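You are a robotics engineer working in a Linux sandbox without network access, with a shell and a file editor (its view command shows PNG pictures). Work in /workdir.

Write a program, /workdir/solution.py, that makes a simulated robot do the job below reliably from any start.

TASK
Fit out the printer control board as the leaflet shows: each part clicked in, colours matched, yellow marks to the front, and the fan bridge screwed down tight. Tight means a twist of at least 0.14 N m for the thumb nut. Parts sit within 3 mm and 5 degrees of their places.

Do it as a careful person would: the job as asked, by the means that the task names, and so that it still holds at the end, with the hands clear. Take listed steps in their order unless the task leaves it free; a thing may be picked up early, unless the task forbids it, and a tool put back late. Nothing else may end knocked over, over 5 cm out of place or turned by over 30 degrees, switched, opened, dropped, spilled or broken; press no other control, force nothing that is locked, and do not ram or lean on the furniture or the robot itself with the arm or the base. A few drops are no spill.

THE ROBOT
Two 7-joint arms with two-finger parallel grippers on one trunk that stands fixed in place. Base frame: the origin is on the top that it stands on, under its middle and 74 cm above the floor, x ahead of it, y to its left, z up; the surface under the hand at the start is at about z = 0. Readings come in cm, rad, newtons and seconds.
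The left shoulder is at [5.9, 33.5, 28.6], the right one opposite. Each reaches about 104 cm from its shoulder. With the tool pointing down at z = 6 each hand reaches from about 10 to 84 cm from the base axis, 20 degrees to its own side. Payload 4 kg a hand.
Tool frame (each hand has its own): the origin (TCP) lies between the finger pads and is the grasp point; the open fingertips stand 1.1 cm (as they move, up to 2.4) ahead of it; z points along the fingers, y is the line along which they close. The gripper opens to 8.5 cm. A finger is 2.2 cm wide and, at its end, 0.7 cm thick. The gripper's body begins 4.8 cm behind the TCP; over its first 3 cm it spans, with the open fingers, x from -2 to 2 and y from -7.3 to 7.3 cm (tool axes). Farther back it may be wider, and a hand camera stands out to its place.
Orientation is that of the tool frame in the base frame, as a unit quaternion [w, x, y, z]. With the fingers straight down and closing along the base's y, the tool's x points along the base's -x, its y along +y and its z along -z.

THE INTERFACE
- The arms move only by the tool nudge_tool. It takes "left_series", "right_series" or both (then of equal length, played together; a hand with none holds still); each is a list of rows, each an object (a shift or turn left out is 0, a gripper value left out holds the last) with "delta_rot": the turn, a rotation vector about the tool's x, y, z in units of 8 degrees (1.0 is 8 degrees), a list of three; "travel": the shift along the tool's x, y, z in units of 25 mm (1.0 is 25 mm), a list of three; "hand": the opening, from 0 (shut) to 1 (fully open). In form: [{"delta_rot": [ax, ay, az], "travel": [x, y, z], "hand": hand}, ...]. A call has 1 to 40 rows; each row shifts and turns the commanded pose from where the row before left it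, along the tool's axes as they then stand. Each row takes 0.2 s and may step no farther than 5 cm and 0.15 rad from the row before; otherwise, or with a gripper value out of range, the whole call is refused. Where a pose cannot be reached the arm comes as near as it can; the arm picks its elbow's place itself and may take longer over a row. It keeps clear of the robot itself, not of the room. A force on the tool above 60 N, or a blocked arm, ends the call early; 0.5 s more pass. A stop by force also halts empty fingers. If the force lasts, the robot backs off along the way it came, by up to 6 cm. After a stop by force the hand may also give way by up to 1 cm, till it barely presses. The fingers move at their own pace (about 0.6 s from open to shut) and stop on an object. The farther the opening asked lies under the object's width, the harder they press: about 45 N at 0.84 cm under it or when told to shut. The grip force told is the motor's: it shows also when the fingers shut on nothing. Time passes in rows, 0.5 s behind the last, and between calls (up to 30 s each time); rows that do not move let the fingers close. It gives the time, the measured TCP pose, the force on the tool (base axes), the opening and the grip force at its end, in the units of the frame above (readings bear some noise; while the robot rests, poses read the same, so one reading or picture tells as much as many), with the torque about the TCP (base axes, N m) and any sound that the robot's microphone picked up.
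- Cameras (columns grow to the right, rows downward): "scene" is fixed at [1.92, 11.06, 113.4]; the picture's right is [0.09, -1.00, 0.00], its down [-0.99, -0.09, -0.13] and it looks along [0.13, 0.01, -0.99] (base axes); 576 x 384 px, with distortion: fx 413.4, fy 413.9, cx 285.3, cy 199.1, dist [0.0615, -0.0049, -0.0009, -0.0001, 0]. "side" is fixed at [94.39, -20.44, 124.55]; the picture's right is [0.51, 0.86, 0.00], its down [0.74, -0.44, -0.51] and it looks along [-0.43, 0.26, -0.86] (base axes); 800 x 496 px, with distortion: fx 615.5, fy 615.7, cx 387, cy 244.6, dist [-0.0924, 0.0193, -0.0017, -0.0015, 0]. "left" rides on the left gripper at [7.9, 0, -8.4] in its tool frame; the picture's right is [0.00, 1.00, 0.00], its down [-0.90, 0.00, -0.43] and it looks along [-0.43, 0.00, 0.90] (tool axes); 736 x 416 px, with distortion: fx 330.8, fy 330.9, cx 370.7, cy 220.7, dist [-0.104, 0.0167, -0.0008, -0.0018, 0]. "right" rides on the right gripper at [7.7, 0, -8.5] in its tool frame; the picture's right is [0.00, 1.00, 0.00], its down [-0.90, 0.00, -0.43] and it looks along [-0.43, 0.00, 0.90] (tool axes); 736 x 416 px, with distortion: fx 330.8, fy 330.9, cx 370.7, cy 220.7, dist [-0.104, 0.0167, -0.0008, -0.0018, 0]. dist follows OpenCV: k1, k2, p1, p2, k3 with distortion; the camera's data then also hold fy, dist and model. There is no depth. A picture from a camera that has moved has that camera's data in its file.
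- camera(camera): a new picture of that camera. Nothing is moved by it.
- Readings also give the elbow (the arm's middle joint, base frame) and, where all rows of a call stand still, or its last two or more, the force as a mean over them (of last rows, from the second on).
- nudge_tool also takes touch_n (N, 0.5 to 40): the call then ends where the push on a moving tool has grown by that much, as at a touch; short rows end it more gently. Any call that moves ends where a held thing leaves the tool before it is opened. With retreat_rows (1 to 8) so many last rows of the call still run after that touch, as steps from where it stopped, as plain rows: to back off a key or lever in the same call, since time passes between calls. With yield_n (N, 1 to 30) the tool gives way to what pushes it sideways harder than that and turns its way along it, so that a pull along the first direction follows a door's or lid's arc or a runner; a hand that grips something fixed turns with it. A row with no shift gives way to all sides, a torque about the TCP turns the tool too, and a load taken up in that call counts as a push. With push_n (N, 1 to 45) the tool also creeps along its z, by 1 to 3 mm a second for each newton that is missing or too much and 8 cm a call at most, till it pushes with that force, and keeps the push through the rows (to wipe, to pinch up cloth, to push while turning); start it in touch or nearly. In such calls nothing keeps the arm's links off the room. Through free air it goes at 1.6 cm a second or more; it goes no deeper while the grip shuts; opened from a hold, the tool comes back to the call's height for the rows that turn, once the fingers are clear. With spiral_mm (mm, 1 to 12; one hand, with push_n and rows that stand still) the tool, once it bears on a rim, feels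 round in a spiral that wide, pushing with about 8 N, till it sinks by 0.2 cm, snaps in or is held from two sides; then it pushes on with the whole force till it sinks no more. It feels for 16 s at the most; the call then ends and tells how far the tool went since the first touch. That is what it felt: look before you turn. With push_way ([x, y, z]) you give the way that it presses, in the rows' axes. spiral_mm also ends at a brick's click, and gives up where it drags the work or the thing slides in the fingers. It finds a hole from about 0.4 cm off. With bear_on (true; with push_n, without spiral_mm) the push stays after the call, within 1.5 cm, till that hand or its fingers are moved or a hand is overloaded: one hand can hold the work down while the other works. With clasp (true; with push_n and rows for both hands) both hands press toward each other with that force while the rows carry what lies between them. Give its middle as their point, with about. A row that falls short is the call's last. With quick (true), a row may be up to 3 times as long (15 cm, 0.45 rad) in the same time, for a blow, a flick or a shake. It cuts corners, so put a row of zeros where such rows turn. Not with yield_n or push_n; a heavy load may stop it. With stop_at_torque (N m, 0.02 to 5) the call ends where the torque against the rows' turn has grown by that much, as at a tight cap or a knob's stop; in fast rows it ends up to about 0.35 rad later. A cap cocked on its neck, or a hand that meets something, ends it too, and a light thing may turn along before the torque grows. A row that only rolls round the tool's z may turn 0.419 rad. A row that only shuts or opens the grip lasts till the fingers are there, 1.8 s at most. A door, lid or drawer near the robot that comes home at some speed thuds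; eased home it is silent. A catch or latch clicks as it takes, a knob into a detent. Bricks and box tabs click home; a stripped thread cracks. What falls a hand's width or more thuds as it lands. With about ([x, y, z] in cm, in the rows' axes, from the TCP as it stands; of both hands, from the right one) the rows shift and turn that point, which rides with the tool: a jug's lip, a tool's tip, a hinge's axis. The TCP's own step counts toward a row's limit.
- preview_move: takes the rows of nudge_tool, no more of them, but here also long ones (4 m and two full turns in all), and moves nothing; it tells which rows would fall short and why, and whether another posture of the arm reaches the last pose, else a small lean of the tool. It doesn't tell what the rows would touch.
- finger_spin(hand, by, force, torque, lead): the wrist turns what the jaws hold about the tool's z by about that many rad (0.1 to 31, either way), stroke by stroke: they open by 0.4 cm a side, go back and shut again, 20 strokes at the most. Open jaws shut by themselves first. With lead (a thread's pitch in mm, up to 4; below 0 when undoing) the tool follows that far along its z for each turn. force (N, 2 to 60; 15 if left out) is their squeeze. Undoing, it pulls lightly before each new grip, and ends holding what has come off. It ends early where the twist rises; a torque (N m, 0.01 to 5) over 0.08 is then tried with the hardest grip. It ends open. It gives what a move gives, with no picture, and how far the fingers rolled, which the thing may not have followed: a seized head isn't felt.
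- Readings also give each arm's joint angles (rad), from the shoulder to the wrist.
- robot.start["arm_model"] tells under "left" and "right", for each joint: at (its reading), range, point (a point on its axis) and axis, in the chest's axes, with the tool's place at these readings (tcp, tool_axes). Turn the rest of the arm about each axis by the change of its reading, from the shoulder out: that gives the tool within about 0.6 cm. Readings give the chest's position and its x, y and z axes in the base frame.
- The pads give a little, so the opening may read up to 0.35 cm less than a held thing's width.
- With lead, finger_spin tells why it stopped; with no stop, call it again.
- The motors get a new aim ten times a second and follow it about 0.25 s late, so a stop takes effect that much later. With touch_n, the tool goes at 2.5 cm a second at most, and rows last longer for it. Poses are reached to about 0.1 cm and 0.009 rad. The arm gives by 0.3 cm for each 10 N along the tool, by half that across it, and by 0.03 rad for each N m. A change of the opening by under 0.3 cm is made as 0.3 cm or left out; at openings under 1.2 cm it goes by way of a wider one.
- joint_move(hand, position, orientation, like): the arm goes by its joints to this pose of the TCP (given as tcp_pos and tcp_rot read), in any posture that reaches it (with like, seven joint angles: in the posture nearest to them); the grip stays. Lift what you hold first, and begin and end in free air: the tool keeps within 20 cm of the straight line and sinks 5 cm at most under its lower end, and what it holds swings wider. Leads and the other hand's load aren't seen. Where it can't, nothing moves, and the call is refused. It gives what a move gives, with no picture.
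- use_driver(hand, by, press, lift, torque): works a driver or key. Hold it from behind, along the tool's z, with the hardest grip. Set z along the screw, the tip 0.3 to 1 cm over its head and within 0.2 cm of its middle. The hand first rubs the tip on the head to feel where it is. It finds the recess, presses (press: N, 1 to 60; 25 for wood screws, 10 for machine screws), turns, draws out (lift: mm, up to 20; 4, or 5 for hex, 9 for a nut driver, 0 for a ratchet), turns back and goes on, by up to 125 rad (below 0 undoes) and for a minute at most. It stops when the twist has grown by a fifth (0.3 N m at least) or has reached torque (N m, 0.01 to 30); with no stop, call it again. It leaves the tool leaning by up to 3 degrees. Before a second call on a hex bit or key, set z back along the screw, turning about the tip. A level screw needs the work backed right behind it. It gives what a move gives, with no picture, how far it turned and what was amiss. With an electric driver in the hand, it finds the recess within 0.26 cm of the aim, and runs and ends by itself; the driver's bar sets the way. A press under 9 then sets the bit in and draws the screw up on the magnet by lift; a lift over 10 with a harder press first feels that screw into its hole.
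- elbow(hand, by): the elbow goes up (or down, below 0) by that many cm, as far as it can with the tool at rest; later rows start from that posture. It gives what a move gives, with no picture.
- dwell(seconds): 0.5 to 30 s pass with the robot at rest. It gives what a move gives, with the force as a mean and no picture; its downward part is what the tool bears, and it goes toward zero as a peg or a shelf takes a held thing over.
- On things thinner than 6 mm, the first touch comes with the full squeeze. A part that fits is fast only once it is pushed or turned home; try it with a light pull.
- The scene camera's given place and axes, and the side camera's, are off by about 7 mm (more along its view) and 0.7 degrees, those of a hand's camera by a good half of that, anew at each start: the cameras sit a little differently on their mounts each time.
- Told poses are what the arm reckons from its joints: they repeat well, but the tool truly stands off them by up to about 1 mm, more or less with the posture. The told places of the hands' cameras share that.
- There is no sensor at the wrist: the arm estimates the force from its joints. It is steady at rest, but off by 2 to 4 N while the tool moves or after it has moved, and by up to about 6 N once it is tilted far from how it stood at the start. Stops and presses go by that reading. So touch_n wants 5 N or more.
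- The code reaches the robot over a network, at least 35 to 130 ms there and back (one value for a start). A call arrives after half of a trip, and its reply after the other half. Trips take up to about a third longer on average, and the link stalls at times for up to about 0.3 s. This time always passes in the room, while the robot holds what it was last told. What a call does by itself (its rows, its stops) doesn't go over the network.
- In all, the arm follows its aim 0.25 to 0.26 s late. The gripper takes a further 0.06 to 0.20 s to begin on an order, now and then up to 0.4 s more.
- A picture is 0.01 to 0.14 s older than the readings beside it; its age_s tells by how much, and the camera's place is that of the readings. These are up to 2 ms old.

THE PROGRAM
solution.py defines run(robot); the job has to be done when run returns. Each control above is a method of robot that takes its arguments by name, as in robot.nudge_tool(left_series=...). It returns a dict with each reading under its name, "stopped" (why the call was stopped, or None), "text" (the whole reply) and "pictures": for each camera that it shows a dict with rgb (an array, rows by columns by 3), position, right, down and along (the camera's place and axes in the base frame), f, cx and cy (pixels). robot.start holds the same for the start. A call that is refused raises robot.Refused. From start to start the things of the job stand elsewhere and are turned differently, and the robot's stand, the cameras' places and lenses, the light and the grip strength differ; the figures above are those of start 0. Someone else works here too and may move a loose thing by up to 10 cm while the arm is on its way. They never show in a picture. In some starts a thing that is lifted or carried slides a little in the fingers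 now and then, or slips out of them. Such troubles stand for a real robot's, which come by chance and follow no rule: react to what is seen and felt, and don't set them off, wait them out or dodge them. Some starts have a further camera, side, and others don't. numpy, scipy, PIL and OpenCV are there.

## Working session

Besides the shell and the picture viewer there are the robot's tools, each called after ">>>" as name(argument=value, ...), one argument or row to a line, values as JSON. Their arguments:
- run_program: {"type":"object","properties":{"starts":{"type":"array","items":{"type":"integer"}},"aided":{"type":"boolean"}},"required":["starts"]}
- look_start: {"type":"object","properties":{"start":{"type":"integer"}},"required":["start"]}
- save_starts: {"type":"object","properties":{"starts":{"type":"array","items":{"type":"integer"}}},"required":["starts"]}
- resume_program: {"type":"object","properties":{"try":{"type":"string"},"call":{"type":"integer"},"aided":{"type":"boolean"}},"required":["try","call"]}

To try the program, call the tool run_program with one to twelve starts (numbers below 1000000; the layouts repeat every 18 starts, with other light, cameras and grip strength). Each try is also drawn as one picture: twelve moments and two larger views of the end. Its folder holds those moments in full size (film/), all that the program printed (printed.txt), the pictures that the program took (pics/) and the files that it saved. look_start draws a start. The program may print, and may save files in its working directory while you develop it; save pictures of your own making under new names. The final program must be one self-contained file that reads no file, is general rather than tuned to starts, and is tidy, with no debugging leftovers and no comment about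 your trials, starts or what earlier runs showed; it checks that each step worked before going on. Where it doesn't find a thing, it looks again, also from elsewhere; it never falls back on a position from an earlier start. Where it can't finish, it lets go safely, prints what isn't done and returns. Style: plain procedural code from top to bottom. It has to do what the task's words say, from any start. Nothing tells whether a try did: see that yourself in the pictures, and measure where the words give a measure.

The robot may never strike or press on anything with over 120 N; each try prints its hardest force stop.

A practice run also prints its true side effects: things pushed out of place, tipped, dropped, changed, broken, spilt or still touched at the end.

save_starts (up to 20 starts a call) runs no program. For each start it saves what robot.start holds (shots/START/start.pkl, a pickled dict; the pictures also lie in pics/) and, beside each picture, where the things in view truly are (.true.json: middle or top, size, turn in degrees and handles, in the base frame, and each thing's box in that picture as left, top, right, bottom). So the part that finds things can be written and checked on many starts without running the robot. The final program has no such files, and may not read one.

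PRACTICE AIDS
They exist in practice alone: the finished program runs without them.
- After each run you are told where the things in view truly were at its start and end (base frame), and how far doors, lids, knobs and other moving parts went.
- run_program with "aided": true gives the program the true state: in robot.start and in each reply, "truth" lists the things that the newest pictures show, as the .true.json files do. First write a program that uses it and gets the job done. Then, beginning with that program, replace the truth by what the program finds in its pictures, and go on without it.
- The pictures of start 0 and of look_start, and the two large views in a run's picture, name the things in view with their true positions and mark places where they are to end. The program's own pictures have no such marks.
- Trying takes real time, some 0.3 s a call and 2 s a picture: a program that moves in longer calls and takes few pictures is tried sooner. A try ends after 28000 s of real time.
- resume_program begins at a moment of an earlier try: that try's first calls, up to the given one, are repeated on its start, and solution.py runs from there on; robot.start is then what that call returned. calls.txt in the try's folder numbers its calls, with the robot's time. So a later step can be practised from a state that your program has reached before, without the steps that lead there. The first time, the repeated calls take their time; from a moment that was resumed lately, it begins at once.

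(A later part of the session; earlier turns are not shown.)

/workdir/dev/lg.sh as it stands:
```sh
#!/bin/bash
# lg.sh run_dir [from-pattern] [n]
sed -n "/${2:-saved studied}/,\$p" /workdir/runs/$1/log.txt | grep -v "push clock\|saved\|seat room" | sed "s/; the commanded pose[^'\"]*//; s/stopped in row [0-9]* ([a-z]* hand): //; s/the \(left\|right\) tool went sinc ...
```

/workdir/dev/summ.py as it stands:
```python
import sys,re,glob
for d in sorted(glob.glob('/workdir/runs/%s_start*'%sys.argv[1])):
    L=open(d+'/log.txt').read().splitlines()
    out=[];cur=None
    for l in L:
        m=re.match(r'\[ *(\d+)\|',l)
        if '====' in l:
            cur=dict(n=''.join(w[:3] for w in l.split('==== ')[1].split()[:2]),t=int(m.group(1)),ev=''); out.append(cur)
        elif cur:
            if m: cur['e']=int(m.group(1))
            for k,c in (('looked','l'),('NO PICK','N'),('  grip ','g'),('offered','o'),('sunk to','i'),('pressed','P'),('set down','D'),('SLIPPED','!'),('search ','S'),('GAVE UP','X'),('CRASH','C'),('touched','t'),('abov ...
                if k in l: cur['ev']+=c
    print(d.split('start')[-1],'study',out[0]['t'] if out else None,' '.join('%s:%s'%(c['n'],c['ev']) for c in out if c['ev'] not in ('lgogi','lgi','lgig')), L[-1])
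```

>>> run_program(
  starts=[119,120,121,122,123,124,125,127,128,129,130,132],
  aided=true,
)

```text
start 119: the program ran to its end; ended at 1598 s after 811 calls; force stops 0; side effects: none; picture: runs/019_start119/film.png
truly, at the start (base frame, cm): orange spacer middle [36.4, -21.9, 1.7], turned 24.0 degrees; orange spacer middle [38.0, -40.3, 1.7], turned -15.0 degrees; fan bridge middle [43.5, -34.5, 2.1], turned -93.0 degrees; purple stepper driver middle [33.9, 10.5, 0.7], turned -71.0 degrees; red stepper driver middle [23.1, 17.8, 0.7], turned -74.0 degrees; blue stepper driver middle [29.1, 24.5, 0.7], turned 164.0 degrees; white stepper driver middle [45.0, 6.1, 0.7], turned 159.0 degrees; processor module middle [20.3, -1.7, 0.7], turned 15.0 degrees; black relay middle [46.8, -1.2, 0.8], turned 14.0 degrees; red fuse middle [44.3, -18.6, 0.2], turned 87.0 degrees; blue fuse middle [32.3, -39.8, 0.8], turned 38.0 degrees; green terminal block middle [33.3, -53.6, 0.7], turned -130.0 degrees; orange terminal block middle [23.1, -9.2, 0.7], turned 6.0 degrees; thumb nut middle [51.4, -32.5, 0.7], turned -118.0 degrees; thumb nut middle [21.3, -20.7, 0.7], turned -10.0 degrees; leaflet middle [60.7, -5.3, 13.3], turned -87.0 degrees
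truly, at the end (base frame, cm): orange spacer middle [39.1, 3.2, 3.3], turned 68.0 degrees; orange spacer middle [39.1, -15.2, 3.3], turned 27.0 degrees; fan bridge middle [39.1, -6.1, 5.7], turned -90.0 degrees; purple stepper driver middle [39.1, -0.3, 3.0], turned -90.0 degrees; red stepper driver middle [39.1, -4.1, 3.0], turned -90.0 degrees; blue stepper driver middle [39.1, -7.9, 3.0], turned -90.0 degrees; white stepper driver middle [39.1, -11.7, 3.0], turned -90.0 degrees; processor module middle [33.2, -4.6, 2.4], turned -90.0 degrees; black relay middle [34.5, -9.0, 2.9], turned -90.0 degrees; red fuse middle [34.5, 1.2, 2.7], turned 90.0 degrees; blue fuse middle [30.9, 1.2, 2.7], turned 91.0 degrees; green terminal block middle [30.5, -9.4, 2.9], turned -90.0 degrees; orange terminal block middle [30.5, -13.8, 2.9], turned -90.0 degrees; thumb nut middle [39.1, 3.2, 6.0], turned -89.0 degrees; thumb nut middle [39.1, -15.2, 6.0], turned -45.0 degrees; white parts holder middle [30.3, -37.6, 0.9], turned -89.0 degrees
undone []

start 120: the program ran to its end; ended at 1840 s after 961 calls; force stops 0; side effects: none; picture: runs/019_start120/film.png
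truly, at the start (base frame, cm): orange spacer middle [15.3, 8.2, 1.7], turned -108.0 degrees; orange spacer middle [15.2, -17.4, 1.7], turned 44.0 degrees; fan bridge middle [40.7, -19.5, 1.6], turned 162.0 degrees; purple stepper driver middle [46.0, 47.9, 0.7], turned -98.0 degrees; red stepper driver middle [20.8, 49.5, 0.7], turned 152.0 degrees; blue stepper driver middle [24.0, 41.5, 0.7], turned -146.0 degrees; white stepper driver middle [11.3, 18.0, 0.7], turned -97.0 degrees; processor module middle [13.1, 26.4, 0.7], turned 20.0 degrees; black relay middle [34.2, 35.2, 0.8], turned 159.0 degrees; red fuse middle [41.8, 10.3, 0.2], turned 78.0 degrees; blue fuse middle [20.3, 31.2, 0.2], turned -81.0 degrees; green terminal block middle [26.9, -3.9, 1.3], turned 49.0 degrees; orange terminal block middle [31.3, 6.7, 1.3], turned 117.0 degrees; thumb nut middle [41.4, 5.1, 0.7], turned -171.0 degrees; thumb nut middle [55.2, -7.4, 0.7], turned 141.0 degrees; bridge rest middle [37.3, -9.0, 0.7], turned -92.0 degrees
truly, at the end (base frame, cm): orange spacer middle [34.1, 28.2, 3.3], turned -20.0 degrees; orange spacer middle [34.1, 9.8, 3.3], turned 89.0 degrees; fan bridge middle [34.1, 19.1, 5.7], turned -90.0 degrees; purple stepper driver middle [34.1, 24.7, 3.0], turned -90.0 degrees; red stepper driver middle [34.1, 20.9, 3.0], turned -90.0 degrees; blue stepper driver middle [34.1, 17.1, 3.0], turned -90.0 degrees; white stepper driver middle [34.1, 13.3, 3.0], turned -90.0 degrees; processor module middle [28.2, 20.4, 2.4], turned -89.0 degrees; black relay middle [29.5, 16.0, 2.9], turned -90.0 degrees; red fuse middle [29.5, 26.2, 2.7], turned 90.0 degrees; blue fuse middle [25.9, 26.2, 2.7], turned 90.0 degrees; green terminal block middle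 [25.5, 15.6, 2.9], turned -90.0 degrees; orange terminal block middle [25.5, 11.2, 2.9], turned -91.0 degrees; thumb nut middle [34.1, 28.2, 6.0], turned -151.0 degrees; thumb nut middle [34.1, 9.8, 6.0], turned 169.0 degrees; leaflet middle [57.0, 22.6, 13.3], turned -91.0 degrees
undone []

start 121: the program ran to its end; ended at 2367 s after 1271 calls; force stops 0; side effects: none; picture: runs/019_start121/film.png
truly, at the start (base frame, cm): orange spacer middle [12.9, -15.6, 2.3], turned 7.0 degrees; orange spacer middle [1.9, -11.7, 1.7], turned -143.0 degrees; fan bridge middle [34.5, 6.6, 1.5], turned 77.0 degrees; purple stepper driver middle [15.3, 41.1, 0.7], turned 119.0 degrees; red stepper driver middle [10.6, 11.2, 0.7], turned -160.0 degrees; blue stepper driver middle [7.9, 41.4, 0.7], turned 165.0 degrees; white stepper driver middle [29.6, 49.8, 0.7], turned -130.0 degrees; processor module middle [23.9, 40.5, 0.7], turned -29.0 degrees; black relay middle [14.0, 27.6, 0.8], turned 78.0 degrees; red fuse middle [28.6, -25.7, 0.2], turned 55.0 degrees; blue fuse middle [17.7, 20.6, 0.8], turned -91.0 degrees; green terminal block middle [42.5, -5.7, 0.7], turned 174.0 degrees; orange terminal block middle [26.0, 3.8, 0.8], turned 152.0 degrees; thumb nut middle [30.7, -20.0, 0.7], turned -103.0 degrees; thumb nut middle [3.1, -15.6, 0.7], turned 171.0 degrees; cone insert middle [33.3, 74.5, 2.2], turned 90.0 degrees
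truly, at the end (base frame, cm): orange spacer middle [29.1, 9.8, 3.3], turned 53.0 degrees; orange spacer middle [29.1, 28.2, 3.3], turned 114.0 degrees; fan bridge middle [29.1, 19.0, 5.7], turned 90.0 degrees; purple stepper driver middle [29.1, 24.7, 3.0], turned -90.0 degrees; red stepper driver middle [29.1, 20.9, 3.0], turned -90.0 degrees; white stepper driver middle [29.1, 13.3, 3.0], turned -90.0 degrees; processor module middle [23.2, 20.4, 2.4], turned -90.0 degrees; black relay middle [24.5, 16.0, 2.9], turned -90.0 degrees; red fuse middle [24.5, 26.2, 2.7], turned 90.0 degrees; blue fuse middle [20.9, 26.2, 2.7], turned -90.0 degrees; green terminal block middle [20.5, 15.6, 2.9], turned -90.0 degrees; orange terminal block middle [20.5, 11.2, 2.9], turned -90.0 degrees; thumb nut middle [29.1, 28.2, 6.0], turned -86.0 degrees; thumb nut middle [29.1, 9.8, 6.0], turned -2.0 degrees; leaflet middle [50.6, 28.9, 13.3], turned -92.0 degrees; bridge rest middle [33.3, -9.0, 0.7], turned -90.0 degrees
undone []

start 122: the program ran to its end; ended at 1875 s after 1213 calls; force stops 2, the hardest at 66 N; side effects: none; picture: runs/019_start122/film.png
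truly, at the start (base frame, cm): orange spacer middle [8.6, 20.2, 1.7], turned 6.0 degrees; orange spacer middle [-2.4, -18.6, 1.7], turned -42.0 degrees; fan bridge middle [20.7, -12.2, 2.1], turned -135.0 degrees; purple stepper driver middle [59.6, 29.2, 0.7], turned -125.0 degrees; red stepper driver middle [50.7, 21.1, 0.7], turned -40.0 degrees; blue stepper driver middle [51.2, 56.2, 0.7], turned 61.0 degrees; white stepper driver middle [43.9, 47.0, 0.7], turned 46.0 degrees; processor module middle [52.7, 32.2, 0.7], turned 52.0 degrees; black relay middle [34.8, 29.9, 0.8], turned 1.0 degrees; red fuse middle [19.6, -2.3, 0.8], turned 16.0 degrees; blue fuse middle [33.4, -22.7, 0.2], turned -10.0 degrees; green terminal block middle [10.5, 2.8, 1.0], turned 133.0 degrees; orange terminal block middle [25.9, -25.2, 0.7], turned -106.0 degrees; thumb nut middle [-1.0, -9.8, 0.7], turned 125.0 degrees; thumb nut middle [14.1, 7.0, 1.0], turned 35.0 degrees; leaflet middle [53.1, -3.4, 13.3], turned -142.0 degrees
truly, at the end (base frame, cm): orange spacer middle [31.0, 4.1, 3.3], turned -23.0 degrees; orange spacer middle [44.0, 17.0, 3.3], turned 50.0 degrees; fan bridge middle [36.3, -1.1, 0.7], turned -139.0 degrees; purple stepper driver middle [41.6, 14.6, 3.0], turned -135.0 degrees; red stepper driver middle [38.9, 11.9, 3.0], turned -135.0 degrees; blue stepper driver middle [36.2, 9.2, 3.0], turned -135.0 degrees; white stepper driver middle [33.5, 6.5, 3.0], turned -135.0 degrees; processor module middle [34.3, 15.7, 2.4], turned -135.0 degrees; black relay middle [32.2, 11.7, 2.9], turned -135.0 degrees; red fuse middle [39.4, 18.9, 2.7], turned 46.0 degrees; blue fuse middle [36.9, 21.5, 2.7], turned 45.0 degrees; green terminal block middle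 [29.1, 14.2, 2.9], turned -135.0 degrees; orange terminal block middle [25.9, 11.1, 2.9], turned -135.0 degrees; thumb nut middle [-1.0, -9.8, 0.7], turned 125.0 degrees; thumb nut middle [14.1, 7.0, 1.0], turned 35.0 degrees; leaflet middle [53.1, -3.4, 13.3], turned -142.0 degrees
undone ['fan bridge', 'left thumb nut', 'right thumb nut']

start 123: the program ran to its end; ended at 2276 s after 1418 calls; force stops 0; side effects: none; picture: runs/019_start123/film.png
truly, at the start (base frame, cm): orange spacer middle [17.6, -35.4, 1.7], turned 10.0 degrees; orange spacer middle [40.0, -30.6, 1.7], turned -178.0 degrees; fan bridge middle [59.1, -29.7, 1.0], turned -166.0 degrees; purple stepper driver middle [15.5, 23.9, 0.7], turned -42.0 degrees; red stepper driver middle [45.3, 10.4, 0.7], turned 23.0 degrees; blue stepper driver middle [21.5, 26.0, 0.7], turned -13.0 degrees; white stepper driver middle [37.0, 34.8, 0.7], turned -109.0 degrees; processor module middle [40.5, 26.3, 0.7], turned 75.0 degrees; black relay middle [15.8, 6.7, 0.8], turned 170.0 degrees; red fuse middle [39.8, -41.1, 0.2], turned -125.0 degrees; blue fuse middle [25.1, -10.5, 0.2], turned -49.0 degrees; green terminal block middle [31.6, -30.6, 1.3], turned -45.0 degrees; orange terminal block middle [32.5, -50.8, 0.7], turned -92.0 degrees; thumb nut middle [40.0, -22.8, 0.7], turned -3.0 degrees; thumb nut middle [41.3, -55.4, 0.7], turned -37.0 degrees; leaflet middle [59.3, 1.2, 13.3], turned -92.0 degrees
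truly, at the end (base frame, cm): orange spacer middle [39.1, -15.2, 3.3], turned 112.0 degrees; orange spacer middle [39.1, 3.2, 3.3], turned -130.0 degrees; fan bridge middle [39.0, -6.0, 5.7], turned -90.0 degrees; purple stepper driver middle [39.1, -0.3, 3.0], turned -90.0 degrees; red stepper driver middle [39.1, -4.1, 3.0], turned -90.0 degrees; blue stepper driver middle [39.1, -7.9, 3.0], turned -90.0 degrees; white stepper driver middle [39.1, -11.7, 3.0], turned -89.0 degrees; processor module middle [33.2, -4.6, 2.4], turned -90.0 degrees; black relay middle [34.5, -9.0, 2.9], turned -90.0 degrees; red fuse middle [34.5, 1.2, 2.7], turned -90.0 degrees; blue fuse middle [30.9, 1.2, 2.7], turned 90.0 degrees; green terminal block middle [30.5, -9.4, 2.9], turned -90.0 degrees; orange terminal block middle [30.5, -13.8, 2.9], turned -90.0 degrees; thumb nut middle [39.1, -15.2, 6.6], turned -22.0 degrees; thumb nut middle [39.1, 3.2, 6.0], turned -27.0 degrees; white parts holder middle [30.0, -30.8, 0.9], turned -88.0 degrees
undone ['right thumb nut']

start 124: the program ran to its end; ended at 1737 s after 879 calls; force stops 0; side effects: none; picture: runs/019_start124/film.png
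truly, at the start (base frame, cm): orange spacer middle [41.2, 19.3, 1.7], turned 33.0 degrees; orange spacer middle [24.6, -4.7, 2.3], turned 93.0 degrees; fan bridge middle [49.3, -9.1, 2.1], turned -62.0 degrees; purple stepper driver middle [32.2, 52.3, 0.7], turned -52.0 degrees; red stepper driver middle [30.0, 36.2, 0.7], turned 12.0 degrees; blue stepper driver middle [18.6, 35.0, 0.7], turned -38.0 degrees; white stepper driver middle [16.5, 16.4, 0.7], turned -145.0 degrees; processor module middle [14.4, 25.5, 0.7], turned 4.0 degrees; black relay middle [15.2, 44.5, 0.8], turned -154.0 degrees; red fuse middle [38.8, 7.9, 0.2], turned 74.0 degrees; blue fuse middle [10.2, 12.1, 0.2], turned 143.0 degrees; green terminal block middle [20.0, -13.3, 0.7], turned -3.0 degrees; orange terminal block middle [27.3, -8.9, 1.3], turned -88.0 degrees; thumb nut middle [28.4, -18.2, 1.3], turned 91.0 degrees; thumb nut middle [25.8, 3.6, 0.7], turned -140.0 degrees; bridge rest middle [48.4, -5.4, 0.7], turned -68.0 degrees
truly, at the end (base frame, cm): orange spacer middle [34.1, 28.2, 3.3], turned 32.0 degrees; orange spacer middle [34.1, 9.8, 3.3], turned 94.0 degrees; fan bridge middle [34.1, 19.0, 5.7], turned -90.0 degrees; purple stepper driver middle [34.1, 24.7, 3.0], turned -90.0 degrees; red stepper driver middle [34.1, 20.9, 3.0], turned -90.0 degrees; blue stepper driver middle [34.1, 17.1, 3.0], turned -90.0 degrees; white stepper driver middle [34.1, 13.3, 3.0], turned -90.0 degrees; processor module middle [28.2, 20.4, 2.4], turned -90.0 degrees; black relay middle [29.5, 16.0, 2.9], turned -90.0 degrees; red fuse middle [29.5, 26.2, 2.7], turned 90.0 degrees; blue fuse middle [25.9, 26.2, 2.7], turned 90.0 degrees; green terminal block middle [25.5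, 15.6, 2.9], turned -90.0 degrees; orange terminal block middle [25.5, 11.2, 2.9], turned -90.0 degrees; thumb nut middle [34.1, 28.2, 6.0], turned 113.0 degrees; thumb nut middle [34.1, 9.8, 6.0], turned -162.0 degrees; leaflet middle [56.0, 27.4, 13.3], turned -92.0 degrees
undone []

start 125: the program ran to its end; ended at 1930 s after 1019 calls; force stops 0; side effects: none; picture: runs/019_start125/film.png
truly, at the start (base frame, cm): orange spacer middle [36.5, 22.5, 1.7], turned -9.0 degrees; orange spacer middle [39.4, -3.0, 1.7], turned 25.0 degrees; fan bridge middle [37.7, -11.2, 1.1], turned -175.0 degrees; purple stepper driver middle [41.0, 41.8, 0.7], turned -101.0 degrees; red stepper driver middle [5.4, 19.1, 0.7], turned 72.0 degrees; blue stepper driver middle [31.9, 51.9, 0.7], turned 122.0 degrees; white stepper driver middle [12.4, 64.3, 0.7], turned -80.0 degrees; processor module middle [22.8, 37.9, 0.7], turned 64.0 degrees; black relay middle [14.8, 26.9, 0.8], turned -107.0 degrees; red fuse middle [9.8, -1.6, 0.2], turned -108.0 degrees; blue fuse middle [14.9, -11.3, 0.2], turned 61.0 degrees; green terminal block middle [10.3, 15.0, 0.7], turned 108.0 degrees; orange terminal block middle [10.9, -8.9, 0.7], turned -86.0 degrees; thumb nut middle [14.8, 11.1, 0.7], turned -83.0 degrees; thumb nut middle [38.0, -19.7, 0.7], turned 53.0 degrees; leaflet middle [52.1, 16.6, 13.3], turned -89.0 degrees
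truly, at the end (base frame, cm): orange spacer middle [29.1, 9.8, 3.3], turned -99.0 degrees; orange spacer middle [29.1, 28.2, 3.3], turned 68.0 degrees; fan bridge middle [29.2, 19.1, 5.7], turned -90.0 degrees; purple stepper driver middle [29.1, 24.7, 3.0], turned -90.0 degrees; red stepper driver middle [29.1, 20.9, 3.0], turned -90.0 degrees; blue stepper driver middle [29.1, 17.1, 3.0], turned -90.0 degrees; white stepper driver middle [29.1, 13.3, 3.0], turned -90.0 degrees; processor module middle [23.1, 20.4, 2.4], turned -90.0 degrees; black relay middle [24.5, 16.0, 2.9], turned -89.0 degrees; red fuse middle [24.5, 26.2, 2.7], turned 90.0 degrees; blue fuse middle [20.9, 26.2, 2.7], turned 90.0 degrees; green terminal block middle [20.5, 15.6, 2.9], turned -90.0 degrees; orange terminal block middle [20.5, 11.2, 2.9], turned -90.0 degrees; thumb nut middle [29.1, 28.2, 6.0], turned -152.0 degrees; thumb nut middle [29.1, 9.8, 6.0], turned 87.0 degrees; leaflet middle [52.1, 16.6, 13.3], turned -89.0 degrees
undone []

start 127: the program ran to its end; ended at 1906 s after 976 calls; force stops 0; side effects: none; picture: runs/019_start127/film.png
truly, at the start (base frame, cm): orange spacer middle [44.8, -7.9, 1.7], turned -157.0 degrees; orange spacer middle [9.1, 6.8, 1.7], turned 77.0 degrees; fan bridge middle [34.6, -12.0, 2.1], turned -72.0 degrees; purple stepper driver middle [17.3, 33.9, 0.7], turned 122.0 degrees; red stepper driver middle [18.8, 50.7, 0.7], turned -106.0 degrees; blue stepper driver middle [9.3, 26.3, 0.7], turned 9.0 degrees; white stepper driver middle [25.2, 43.2, 0.7], turned 51.0 degrees; processor module middle [18.2, 39.4, 0.7], turned 166.0 degrees; black relay middle [10.9, 43.8, 0.8], turned -69.0 degrees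; red fuse middle [7.9, 19.7, 0.2], turned -27.0 degrees; blue fuse middle [32.7, 1.5, 0.2], turned 127.0 degrees; green terminal block middle [1.7, -10.8, 0.7], turned -144.0 degrees; orange terminal block middle [11.4, -16.0, 0.7], turned -21.0 degrees; thumb nut middle [15.5, 24.8, 0.7], turned -176.0 degrees; thumb nut middle [37.8, 13.5, 0.7], turned -145.0 degrees; leaflet middle [51.9, 24.4, 13.3], turned -88.0 degrees
truly, at the end (base frame, cm): orange spacer middle [29.1, 28.2, 3.3], turned -112.0 degrees; orange spacer middle [29.1, 9.8, 3.3], turned 30.0 degrees; fan bridge middle [29.2, 19.1, 5.7], turned -90.0 degrees; purple stepper driver middle [29.1, 24.7, 3.0], turned -90.0 degrees; red stepper driver middle [29.1, 20.9, 3.0], turned -90.0 degrees; blue stepper driver middle [29.1, 17.1, 3.0], turned -90.0 degrees; white stepper driver middle [29.1, 13.3, 3.0], turned -90.0 degrees; processor module middle [23.2, 20.4, 2.4], turned -90.0 degrees; black relay middle [24.5, 16.0, 2.9], turned -90.0 degrees; red fuse middle [24.5, 26.3, 2.7], turned -91.0 degrees; blue fuse middle [20.9, 26.2, 2.7], turned -90.0 degrees; green terminal block middle [20.5, 15.6, 2.9], turned -90.0 degrees; orange terminal block middle [20.5, 11.2, 2.9], turned -90.0 degrees; thumb nut middle [29.1, 28.2, 6.0], turned -49.0 degrees; thumb nut middle [29.1, 9.8, 6.0], turned -170.0 degrees; leaflet middle [51.9, 24.4, 13.3], turned -88.0 degrees
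undone []

start 128: the program ran to its end; ended at 1767 s after 890 calls; force stops 0; side effects: none; picture: runs/019_start128/film.png
truly, at the start (base frame, cm): orange spacer middle [37.9, -24.3, 1.7], turned -50.0 degrees; orange spacer middle [14.2, 4.3, 1.7], turned -60.0 degrees; fan bridge middle [43.3, -14.0, 2.1], turned -90.0 degrees; purple stepper driver middle [25.0, 39.3, 0.7], turned 156.0 degrees; red stepper driver middle [21.3, 62.8, 0.7], turned 81.0 degrees; blue stepper driver middle [21.3, 25.8, 0.7], turned -153.0 degrees; white stepper driver middle [26.1, 31.3, 0.7], turned 20.0 degrees; processor module middle [45.7, 12.1, 0.7], turned 114.0 degrees; black relay middle [20.6, 6.1, 0.8], turned 157.0 degrees; red fuse middle [37.8, -18.1, 0.5], turned -86.0 degrees; blue fuse middle [22.7, 21.5, 0.2], turned 34.0 degrees; green terminal block middle [44.2, -1.2, 0.7], turned 90.0 degrees; orange terminal block middle [53.4, -14.3, 0.7], turned 147.0 degrees; thumb nut middle [18.7, -24.1, 0.7], turned 130.0 degrees; thumb nut middle [16.1, -5.4, 0.7], turned 65.0 degrees; leaflet middle [62.3, 11.9, 13.3], turned -90.0 degrees
truly, at the end (base frame, cm): orange spacer middle [39.1, 4.8, 3.3], turned -5.0 degrees; orange spacer middle [39.1, 23.2, 3.3], turned -107.0 degrees; fan bridge middle [39.1, 13.9, 5.7], turned -90.0 degrees; purple stepper driver middle [39.1, 19.7, 3.0], turned -90.0 degrees; red stepper driver middle [39.1, 15.9, 3.0], turned -90.0 degrees; blue stepper driver middle [39.1, 12.1, 3.0], turned -90.0 degrees; white stepper driver middle [39.1, 8.3, 3.0], turned -90.0 degrees; processor module middle [33.2, 15.4, 2.4], turned -90.0 degrees; black relay middle [34.5, 11.0, 2.9], turned -90.0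 degrees; red fuse middle [34.5, 21.2, 2.7], turned 89.0 degrees; blue fuse middle [30.9, 21.2, 2.7], turned 90.0 degrees; green terminal block middle [30.5, 10.6, 2.9], turned -90.0 degrees; orange terminal block middle [30.5, 6.2, 2.9], turned -90.0 degrees; thumb nut middle [39.1, 23.2, 6.0], turned -164.0 degrees; thumb nut middle [39.1, 4.8, 6.0], turned -67.0 degrees; leaflet middle [62.3, 11.9, 13.3], turned -90.0 degrees
undone []

start 129: the program ran to its end; ended at 1612 s after 823 calls; force stops 0; side effects: none; picture: runs/019_start129/film.png
truly, at the start (base frame, cm): orange spacer middle [31.8, -41.1, 2.3], turned -57.0 degrees; orange spacer middle [39.7, -21.8, 1.7], turned -37.0 degrees; fan bridge middle [49.0, -39.3, 1.0], turned 152.0 degrees; purple stepper driver middle [52.2, 20.4, 0.7], turned -5.0 degrees; red stepper driver middle [14.7, 35.0, 0.7], turned -9.0 degrees; blue stepper driver middle [33.4, 16.2, 0.7], turned -177.0 degrees; white stepper driver middle [30.0, 30.2, 0.7], turned -70.0 degrees; processor module middle [29.1, 22.0, 0.7], turned -73.0 degrees; black relay middle [11.6, 14.9, 0.8], turned 148.0 degrees; red fuse middle [21.2, -12.7, 0.2], turned 131.0 degrees; blue fuse middle [22.8, -16.1, 0.2], turned -48.0 degrees; green terminal block middle [44.7, -7.7, 0.7], turned 112.0 degrees; orange terminal block middle [43.7, -20.4, 0.7], turned 95.0 degrees; thumb nut middle [24.9, -7.7, 0.7], turned 99.0 degrees; thumb nut middle [43.4, -2.3, 0.8], turned -110.0 degrees; leaflet middle [61.4, -5.1, 13.3], turned -94.0 degrees
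truly, at the end (base frame, cm): orange spacer middle [39.1, -15.2, 3.3], turned 32.0 degrees; orange spacer middle [39.1, 3.2, 3.3], turned 10.0 degrees; fan bridge middle [39.1, -5.9, 5.7], turned -90.0 degrees; purple stepper driver middle [39.1, -0.3, 3.0], turned -90.0 degrees; red stepper driver middle [39.1, -4.1, 3.0], turned -90.0 degrees; blue stepper driver middle [39.1, -7.9, 3.0], turned -90.0 degrees; white stepper driver middle [39.1, -11.7, 3.0], turned -90.0 degrees; processor module middle [33.2, -4.6, 2.4], turned -90.0 degrees; black relay middle [34.5, -9.0, 2.9], turned -89.0 degrees; red fuse middle [34.5, 1.2, 2.7], turned -90.0 degrees; blue fuse middle [30.9, 1.2, 2.7], turned -90.0 degrees; green terminal block middle [30.5, -9.4, 2.9], turned -91.0 degrees; orange terminal block middle [30.5, -13.8, 2.9], turned -90.0 degrees; thumb nut middle [39.1, -15.2, 6.0], turned 48.0 degrees; thumb nut middle [39.1, 3.2, 6.0], turned -133.0 degrees; bridge rest middle [43.6, -36.5, 0.7], turned -106.0 degrees
undone []

start 130: the program ran to its end; ended at 1690 s after 848 calls; force stops 0; side effects: none; picture: runs/019_start130/film.png
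truly, at the start (base frame, cm): orange spacer middle [41.0, -23.0, 1.7], turned -71.0 degrees; orange spacer middle [26.8, -9.9, 2.3], turned 105.0 degrees; fan bridge middle [40.3, -6.6, 2.1], turned -80.0 degrees; purple stepper driver middle [14.5, 28.9, 0.7], turned -88.0 degrees; red stepper driver middle [19.3, 46.5, 0.7], turned 111.0 degrees; blue stepper driver middle [25.6, 31.9, 0.7], turned -141.0 degrees; white stepper driver middle [15.8, 17.9, 0.7], turned -81.0 degrees; processor module middle [22.3, 38.6, 0.7], turned -124.0 degrees; black relay middle [40.7, 25.7, 0.8], turned 39.0 degrees; red fuse middle [18.9, 13.9, 0.2], turned 100.0 degrees; blue fuse middle [43.2, 9.1, 0.2], turned -8.0 degrees; green terminal block middle [42.2, 16.4, 0.7], turned -125.0 degrees; orange terminal block middle [31.3, -1.7, 1.3], turned 23.0 degrees; thumb nut middle [15.1, -21.7, 0.7], turned -16.0 degrees; thumb nut middle [14.8, -3.2, 0.7], turned -80.0 degrees; bridge rest middle [40.3, -6.6, 0.7], turned -80.0 degrees
truly, at the end (base frame, cm): orange spacer middle [34.1, 28.2, 3.3], turned 20.0 degrees; orange spacer middle [34.1, 9.8, 3.3], turned 107.0 degrees; fan bridge middle [34.1, 19.1, 5.7], turned -90.0 degrees; purple stepper driver middle [34.1, 24.7, 3.0], turned -90.0 degrees; red stepper driver middle [34.1, 20.9, 3.0], turned -90.0 degrees; blue stepper driver middle [34.1, 17.1, 3.0], turned -90.0 degrees; white stepper driver middle [34.1, 13.3, 3.0], turned -90.0 degrees; processor module middle [28.2, 20.4, 2.4], turned -90.0 degrees; black relay middle [29.5, 16.0, 2.9], turned -91.0 degrees; red fuse middle [29.5, 26.2, 2.7], turned -90.0 degrees; blue fuse middle [25.9, 26.2, 2.7], turned -90.0 degrees; green terminal block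 middle [25.5, 15.6, 2.9], turned -90.0 degrees; orange terminal block middle [25.5, 11.2, 2.9], turned -91.0 degrees; thumb nut middle [34.1, 28.2, 6.0], turned 43.0 degrees; thumb nut middle [34.1, 9.8, 6.0], turned -47.0 degrees; leaflet middle [56.3, 10.4, 13.3], turned -88.0 degrees
undone []

start 132: the program ran to its end; ended at 1932 s after 998 calls; force stops 0; side effects: none; picture: runs/019_start132/film.png
truly, at the start (base frame, cm): orange spacer middle [19.9, -11.0, 1.7], turned -157.0 degrees; orange spacer middle [14.7, -29.4, 1.7], turned -127.0 degrees; fan bridge middle [49.0, -21.2, 0.7], turned -143.0 degrees; purple stepper driver middle [14.5, 18.9, 0.7], turned 115.0 degrees; red stepper driver middle [50.6, 38.4, 0.7], turned -37.0 degrees; blue stepper driver middle [28.0, 36.2, 0.7], turned 138.0 degrees; white stepper driver middle [26.7, 19.3, 0.7], turned 6.0 degrees; processor module middle [38.5, 31.8, 0.7], turned 75.0 degrees; black relay middle [27.4, 30.5, 0.8], turned -85.0 degrees; red fuse middle [17.3, 8.9, 0.2], turned 168.0 degrees; blue fuse middle [34.4, -27.7, 0.2], turned 16.0 degrees; green terminal block middle [42.7, -2.0, 0.7], turned -136.0 degrees; orange terminal block middle [12.0, -3.2, 0.7], turned -128.0 degrees; thumb nut middle [33.9, 1.7, 1.2], turned 80.0 degrees; thumb nut middle [45.2, 12.5, 0.7], turned 162.0 degrees; bridge rest middle [42.7, -13.6, 0.7], turned -92.0 degrees
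truly, at the end (base frame, cm): orange spacer middle [39.1, 23.2, 3.3], turned -158.0 degrees; orange spacer middle [39.1, 4.8, 3.3], turned 101.0 degrees; fan bridge middle [39.1, 14.0, 5.7], turned -90.0 degrees; purple stepper driver middle [39.1, 19.7, 3.0], turned -90.0 degrees; red stepper driver middle [39.1, 15.9, 3.0], turned -90.0 degrees; blue stepper driver middle [39.1, 12.1, 3.0], turned -90.0 degrees; white stepper driver middle [39.1, 8.3, 3.0], turned -90.0 degrees; processor module middle [33.2, 15.4, 2.5], turned -91.0 degrees; black relay middle [34.5, 11.0, 2.9], turned -90.0 degrees; red fuse middle [34.5, 21.2, 2.7], turned 90.0 degrees; blue fuse middle [30.9, 21.2, 2.7], turned 89.0 degrees; green terminal block middle [30.5, 10.6, 2.9], turned -90.0 degrees; orange terminal block middle [30.5, 6.2, 2.9], turned -90.0 degrees; thumb nut middle [39.1, 23.2, 6.0], turned 58.0 degrees; thumb nut middle [39.1, 4.8, 6.0], turned 133.0 degrees; leaflet middle [59.1, 12.6, 13.3], turned -91.0 degrees
undone []
```

```bash
cd /workdir/dev; python3 summ.py 019; grep -v "^.\{12\}   reply {'stops so far': '[0-9], the hardest at [0-9]* N'}" ../runs/019_start122/log.txt | sed -n '/==== fan bridge/,$p' | sed 's/|[ 0-9]*\]/]/' | cut -c1-190 | head -70
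```

```text
119 study 72 purste:llSlgogiP redste:lgogiP bluste:lgogiP whiste:lgogiP rel:lgogiP promod:lgiP redfus:lgDlgogiP blufus:lgogiP orater:lgogiP greter:lgogiP [1598|2440] cpu 216.28
120 study 78 purste:lgogiP redste:lgoogiP bluste:lgogiP whiste:lgogiP rel:lgogiP promod:lgDlgiP redfus:lgogiP blufus:lgDlgogiP orater:lgog!SrrrrlSlgiP greter:lgogiP rigthu:lg!Slgig [1840|2715] cpu 244.98
121 study 158 purste:lgDlgiP redste:lgogiP bluste:lg!SlgoogiP whiste:lg!SlgogiP rel:rlgDlg!SlgogogogogDlgogiP promod:lgDlgiiDlgiP redfus:lgogiP blufus:lgiDlgDlgogiP orater:lgoogiP greter:lgoogiP lefspa:lgii rigthu:rlg!Srlgogig [2367|3241] cpu 326.09
122 study 76 purste:lgogiP redste:lgogiP bluste:lgrrrrDlgogiP whiste:lgogiP rel:lgogiP promod:lgiP redfus:lgog!SlgogiP blufus:SlgogiP orater:rlSlSrlgoogiP greter:lgDlgogiP fanbri:lg!SlNlNlNlNlNlNlNlNlNlNlNlNlNlNlNlNlNlNlNlNlNlNlNlNlNlNlNlNlNlNlNlNlNX [1875|2966] cpu 445.93
123 study 82 purste:lgooooDlgogiP redste:lgogiP bluste:lgogogiP whiste:lgogiP rel:lgogiP promod:lgiPlgiP redfus:lgoDlgoogiP blufus:lgDlgoogiP orater:lgogiP greter:lgogiP rigspa:lllgogi rigthu:lgi!SSSSSSX [2276|3455] cpu 304.14
124 study 81 purste:lgogiP redste:lgogiP bluste:rlgogiP whiste:lgogiP rel:lgDllSlgiP promod:lgiP redfus:lgDlgogiP blufus:lgDlgogiP orater:lgogiP greter:lgogiP fanbri:lg!Slgi [1737|2481] cpu 235.90
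125 study 80 purste:lgogiP redste:lgrrrrrDlgogiP bluste:llSlgogiP whiste:lgogiiP rel:lgoogiP promod:lgiP redfus:lgDlgDlgDlgDlgDlgogiP blufus:lgrogiP orater:rlgoogiP greter:lgDlgoogiP [1930|2765] cpu 269.69
127 study 82 purste:rlgogiP redste:lgogiP bluste:rlNrlNrlSlgDlgogiP whiste:lgogiP rel:lgDllSlgiP promod:lgDlgiP redfus:lgDlgogiP blufus:lgDlgogiP orater:lgogiP greter:rlgogiP lefthu:lgDlgig [1906|2885] cpu 266.52
128 study 71 purste:llSlgogiP redste:lgogiP bluste:lgogiP whiste:lgogiP rel:lgogiP promod:lgiDlgiP redfus:lgDlgogiP blufus:lgogiP orater:lgogiP greter:lgDlgogiP [1767|2574] cpu 219.61
129 study 70 purste:lgogiP redste:lgDlgogiP bluste:lgogiP whiste:lgogiP rel:rlgogiP promod:lgiP redfus:lgogiP blufus:lglgogiP orater:lgogiP greter:lgoogiP [1612|2474] cpu 213.48
130 study 78 purste:rlgDlgogiP redste:lgogiP bluste:lgogiP whiste:lgogiP rel:lgogiP promod:lgDlgiP redfus:lgogiP blufus:lgogiP orater:lgDlgogiP greter:lgoogiP [1690|2496] cpu 226.49
132 study 82 purste:lgogiP redste:lgogiP bluste:lgogiP whiste:lgogiP rel:lgogiP promod:lg!SlNlgoogi!Slg!SlgogiP redfus:lgogiP blufus:lglSlg!SlgogiP orater:lgogiP greter:lgoogiP rigspa:rlgogi [1932|2777] cpu 278.01
[1469] ==== fan bridge
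[1472]    reply {'hardest press of base, trunk or arm so far': '49 N', 'stops so far': '5, the hardest at 66 N'}
[1474]    reply {'hardest press of base, trunk or arm so far': '49 N', 'stops so far': '5, the hardest at 66 N'}
[1474]    looked right 2 [ 20.67 -12.29   2.09] tilt 0.31 colours 3.52 edges 0.87
[1474]    pick plan right value 8.83 hold 0.97 bite 0.38 direct 5.00 pass 0.00 w 4.40 5.50 lean 0.31 jaw [ 0. -1.  0.] way [ 0.  0. -1.] 8
[1481]    reply {'hardest press of base, trunk or arm so far': '49 N', 'stops so far': '5, the hardest at 66 N'}
[1484]    reply {'hardest press of base, trunk or arm so far': '49 N', 'stops so far': '5, the hardest at 66 N'}
[1484]    before grip [ 0.01 -0.03  0.  ] 2.81 0.94
[1486]    reply {'hardest press of base, trunk or arm so far': '49 N', 'stops so far': '5, the hardest at 66 N'}
[1488]    reply {'hardest press of base, trunk or arm so far': '49 N', 'stops so far': '5, the hardest at 66 N'}
[1489]    reply {'hardest press of base, trunk or arm so far': '49 N', 'stops so far': '5, the hardest at 66 N'}
[1490]    reply {'hardest press of base, trunk or arm so far': '49 N', 'stops so far': '5, the hardest at 66 N'}
[1492]    reply {'hardest press of base, trunk or arm so far': '49 N', 'stops so far': '5, the hardest at 66 N'}
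[1492]    grip right 4.39 for 4.40
[1494]    reply {'hardest press of base, trunk or arm so far': '49 N', 'stops so far': '5, the hardest at 66 N'}
[1494]    in hand [ 0.03 -0.02 -0.  ] [0.08 0.21 0.05] colours 3.27 edges 0.88 [5.29 4.55]
[1497]    reply {'stopped': 'stopped in row 7 (right hand): the held thing left the tool; the commanded pose is now the measured one', 'hardest press of base, trunk or arm so far': '49 N', '
[1497]    SLIPPED Slipped()
[1497]    search fan bridge [34.82  7.63  0.  ]
[1500]    reply {'hardest press of base, trunk or arm so far': '49 N', 'stops so far': '5, the hardest at 66 N'}
[1505]    reply {'hardest press of base, trunk or arm so far': '49 N', 'stops so far': '5, the hardest at 66 N'}
[1507]    reply {'hardest press of base, trunk or arm so far': '49 N', 'stops so far': '5, the hardest at 66 N'}
[1509]    reply {'hardest press of base, trunk or arm so far': '49 N', 'stops so far': '5, the hardest at 66 N'}
[1513]    reply {'hardest press of base, trunk or arm so far': '49 N', 'stops so far': '5, the hardest at 66 N'}
[1515]    reply {'hardest press of base, trunk or arm so far': '49 N', 'stops so far': '5, the hardest at 66 N'}
[1515]    looked left 2 [36.19 -1.06  0.52] tilt 164.57 colours 2.65 edges 0.76
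[1515]    NO PICK
[1515]    shove plan 0 []
[1522]    reply {'hardest press of base, trunk or arm so far': '49 N', 'stops so far': '5, the hardest at 66 N'}
[1524]    reply {'hardest press of base, trunk or arm so far': '49 N', 'stops so far': '5, the hardest at 66 N'}
[1524]    looked left 2 [36.3  -1.15  0.62] tilt 179.13 colours 2.49 edges 0.81
[1524]    NO PICK
[1524]    shove plan 0 []
[1531]    reply {'hardest press of base, trunk or arm so far': '49 N', 'stops so far': '5, the hardest at 66 N'}
[1533]    reply {'hardest press of base, trunk or arm so far': '49 N', 'stops so far': '5, the hardest at 66 N'}
[1533]    looked left 2 [36.27 -1.15  0.62] tilt 178.70 colours 2.47 edges 0.81
[1533]    NO PICK
[1533]    shove plan 0 []
[1538]    reply {'hardest press of base, trunk or arm so far': '49 N', 'stops so far': '5, the hardest at 66 N'}
[1540]    reply {'hardest press of base, trunk or arm so far': '49 N', 'stops so far': '5, the hardest at 66 N'}
[1540]    looked left 2 [36.29 -1.14  0.63] tilt 178.96 colours 2.50 edges 0.69
[1540]    NO PICK
[1540]    shove plan 0 []
[1547]    reply {'hardest press of base, trunk or arm so far': '49 N', 'stops so far': '5, the hardest at 66 N'}
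[1549]    reply {'hardest press of base, trunk or arm so far': '49 N', 'stops so far': '5, the hardest at 66 N'}
[1549]    looked left 2 [36.18 -1.06  0.44] tilt 165.29 colours 2.65 edges 0.78
[1549]    NO PICK
[1549]    shove plan 0 []
[1555]    reply {'hardest press of base, trunk or arm so far': '49 N', 'stops so far': '5, the hardest at 66 N'}
[1557]    reply {'hardest press of base, trunk or arm so far': '49 N', 'stops so far': '5, the hardest at 66 N'}
[1557]    looked left 2 [36.17 -1.05  0.5 ] tilt 164.50 colours 2.64 edges 0.81
[1557]    NO PICK
[1557]    shove plan 0 []
[1568]    reply {'hardest press of base, trunk or arm so far': '49 N', 'stops so far': '5, the hardest at 66 N'}
[1569]    reply {'hardest press of base, trunk or arm so far': '49 N', 'stops so far': '5, the hardest at 66 N'}
[1569]    looked left 2 [36.39 -1.3   0.68] tilt 179.83 colours 2.45 edges 0.63
[1569]    NO PICK
[1569]    shove plan 0 []
[1579]    reply {'hardest press of base, trunk or arm so far': '49 N', 'stops so far': '5, the hardest at 66 N'}
[1581]    reply {'hardest press of base, trunk or arm so far': '49 N', 'stops so far': '5, the hardest at 66 N'}
[1581]    looked left 2 [36.16 -1.07  0.51] tilt 162.53 colours 2.64 edges 0.80
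[1581]    NO PICK
[1581]    shove plan 0 []
[1590]    reply {'hardest press of base, trunk or arm so far': '49 N', 'stops so far': '5, the hardest at 66 N'}
[1594]    reply {'hardest press of base, trunk or arm so far': '49 N', 'stops so far': '5, the hardest at 66 N'}
[1596]    reply {'hardest press of base, trunk or arm so far': '49 N', 'stops so far': '5, the hardest at 66 N'}
[1596]    looked right 2 [36.28 -1.17  0.92] tilt 173.99 colours 2.17 edges 0.63
[1596]    NO PICK
[1596]    shove plan 0 []
[1605]    reply {'hardest press of base, trunk or arm so far': '49 N', 'stops so far': '5, the hardest at 66 N'}
```

```bash
cd /workdir/dev; W=170 ./lg.sh 019_start123 "==== right thumb" 60
```

```text
[1692] ==== right thumb nut
[1696] looked right 2 [ 40.14 -22.68 0.66] tilt 0.65 colours 2.79 edges 0.36
[1696] pick plan right value 8.87 hold 0.83 bite 0.91 direct 4.99 pass 0.00 w 2.15 3.25 lean 0.65 jaw [-0.71 0.71 0. ] way [-0. -0. -1.] 8
[1704] before grip [-0.22 -0.12 0. ] 3.23 0.22
[1711] grip right 2.21 for 2.15
[1714] in hand [-0.02 -0.01 0. ] [0. 0.13 0. ] colours 2.36 edges 0.38 [3.63 2.97]
[1716] board seen [ 0.07 -0.26 -0. ] [-0. 0. 0.7] 0.63
[1720] reply {'stopped': "the force on the tool changed by as much as was asked's line, as far along as the tool got"}
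[1739] reply {'went': [0.14, 0.16, -0.26]}
[1739] push 8 {'spiral_mm': 3} sank 0.25 [0.4 4.2 8.8]
[1739] sunk to [-0.13 0.06 0.29] of 0.95
[1740] reply {'stopped': 'the held thing left the tool'}
[1740] SLIPPED Slipped()
[1740] search right thumb nut [ 39.03 -15.35 0. ]
[1836] search right thumb nut [ 39.03 -15.35 0. ]
[1922] search right thumb nut [ 39.03 -15.35 0. ]
[2011] search right thumb nut [ 39.03 -15.35 0. ]
[2097] search right thumb nut [ 39.03 -15.35 0. ]
[2183] search right thumb nut [ 39.03 -15.35 0. ]
[2270] GAVE UP right thumb nut
[2276] END ['right thumb nut']
[2276] cpu 304.14
```

```bash
cd /workdir/dev; wc -l src/*; ls /workdir; ls /workdir/runs 2>/dev/null | tail -30; cat build.py
```

```text
    12 src/00_head.py
    31 src/05_dbg.py
   124 src/10_geometry.py
    26 src/19_table.py
    49 src/20_paints.py
    45 src/21_models.py
    54 src/22_parts.py
    55 src/30_camera.py
   130 src/31_edges.py
    98 src/32_regions.py
   150 src/33_find.py
   132 src/34_locate.py
   126 src/35_scene.py
   175 src/40_arm.py
   282 src/41_moves.py
    40 src/42_cell.py
   161 src/50_look.py
   356 src/60_grips.py
   217 src/70_handle.py
   236 src/80_fit.py
    25 src/90_run.py
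  2524 total
dev
pics
runs
shots
solution.py
start0
viz
014_start97
014_start98
015_start91
016_start96
017_start100
017_start99
018_start101
018_start102
018_start103
018_start104
018_start105
018_start106
018_start107
018_start109
018_start110
018_start111
018_start112
018_start114
019_start119
019_start120
019_start121
019_start122
019_start123
019_start124
019_start125
019_start127
019_start128
019_start129
019_start130
019_start132
import glob,sys,re
def source(debug=True,upto='99'):
    out=[]
    for f in sorted(glob.glob('/workdir/dev/src/*.py')):
        n=f.split('/')[-1]
        if n[:2]>upto: continue
        if 'dbg' in n and not debug: continue
        for l in open(f):
            if '#DBG' in l and not debug: continue
            out.append(l)
    return ''.join(out)
WRAP='''
_run = run
def run(robot):
    try: _run(robot)
    except Exception:
        import traceback; log(traceback.format_exc()); print('CRASH', traceback.format_exc().splitlines()[-1][:150])
    log('cpu', time.process_time())
'''
if __name__=='__main__':
    a=sys.argv[1:]
    s=source('final' not in a)
    for x in a:
        if x.endswith('.py'): s+='\n'+open(x).read()
    if 'final' not in a: s+=WRAP
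    open('/workdir/solution.py','w').write(s)
    compile(s,'solution.py','exec'); print(len(s.splitlines()),'lines')
```

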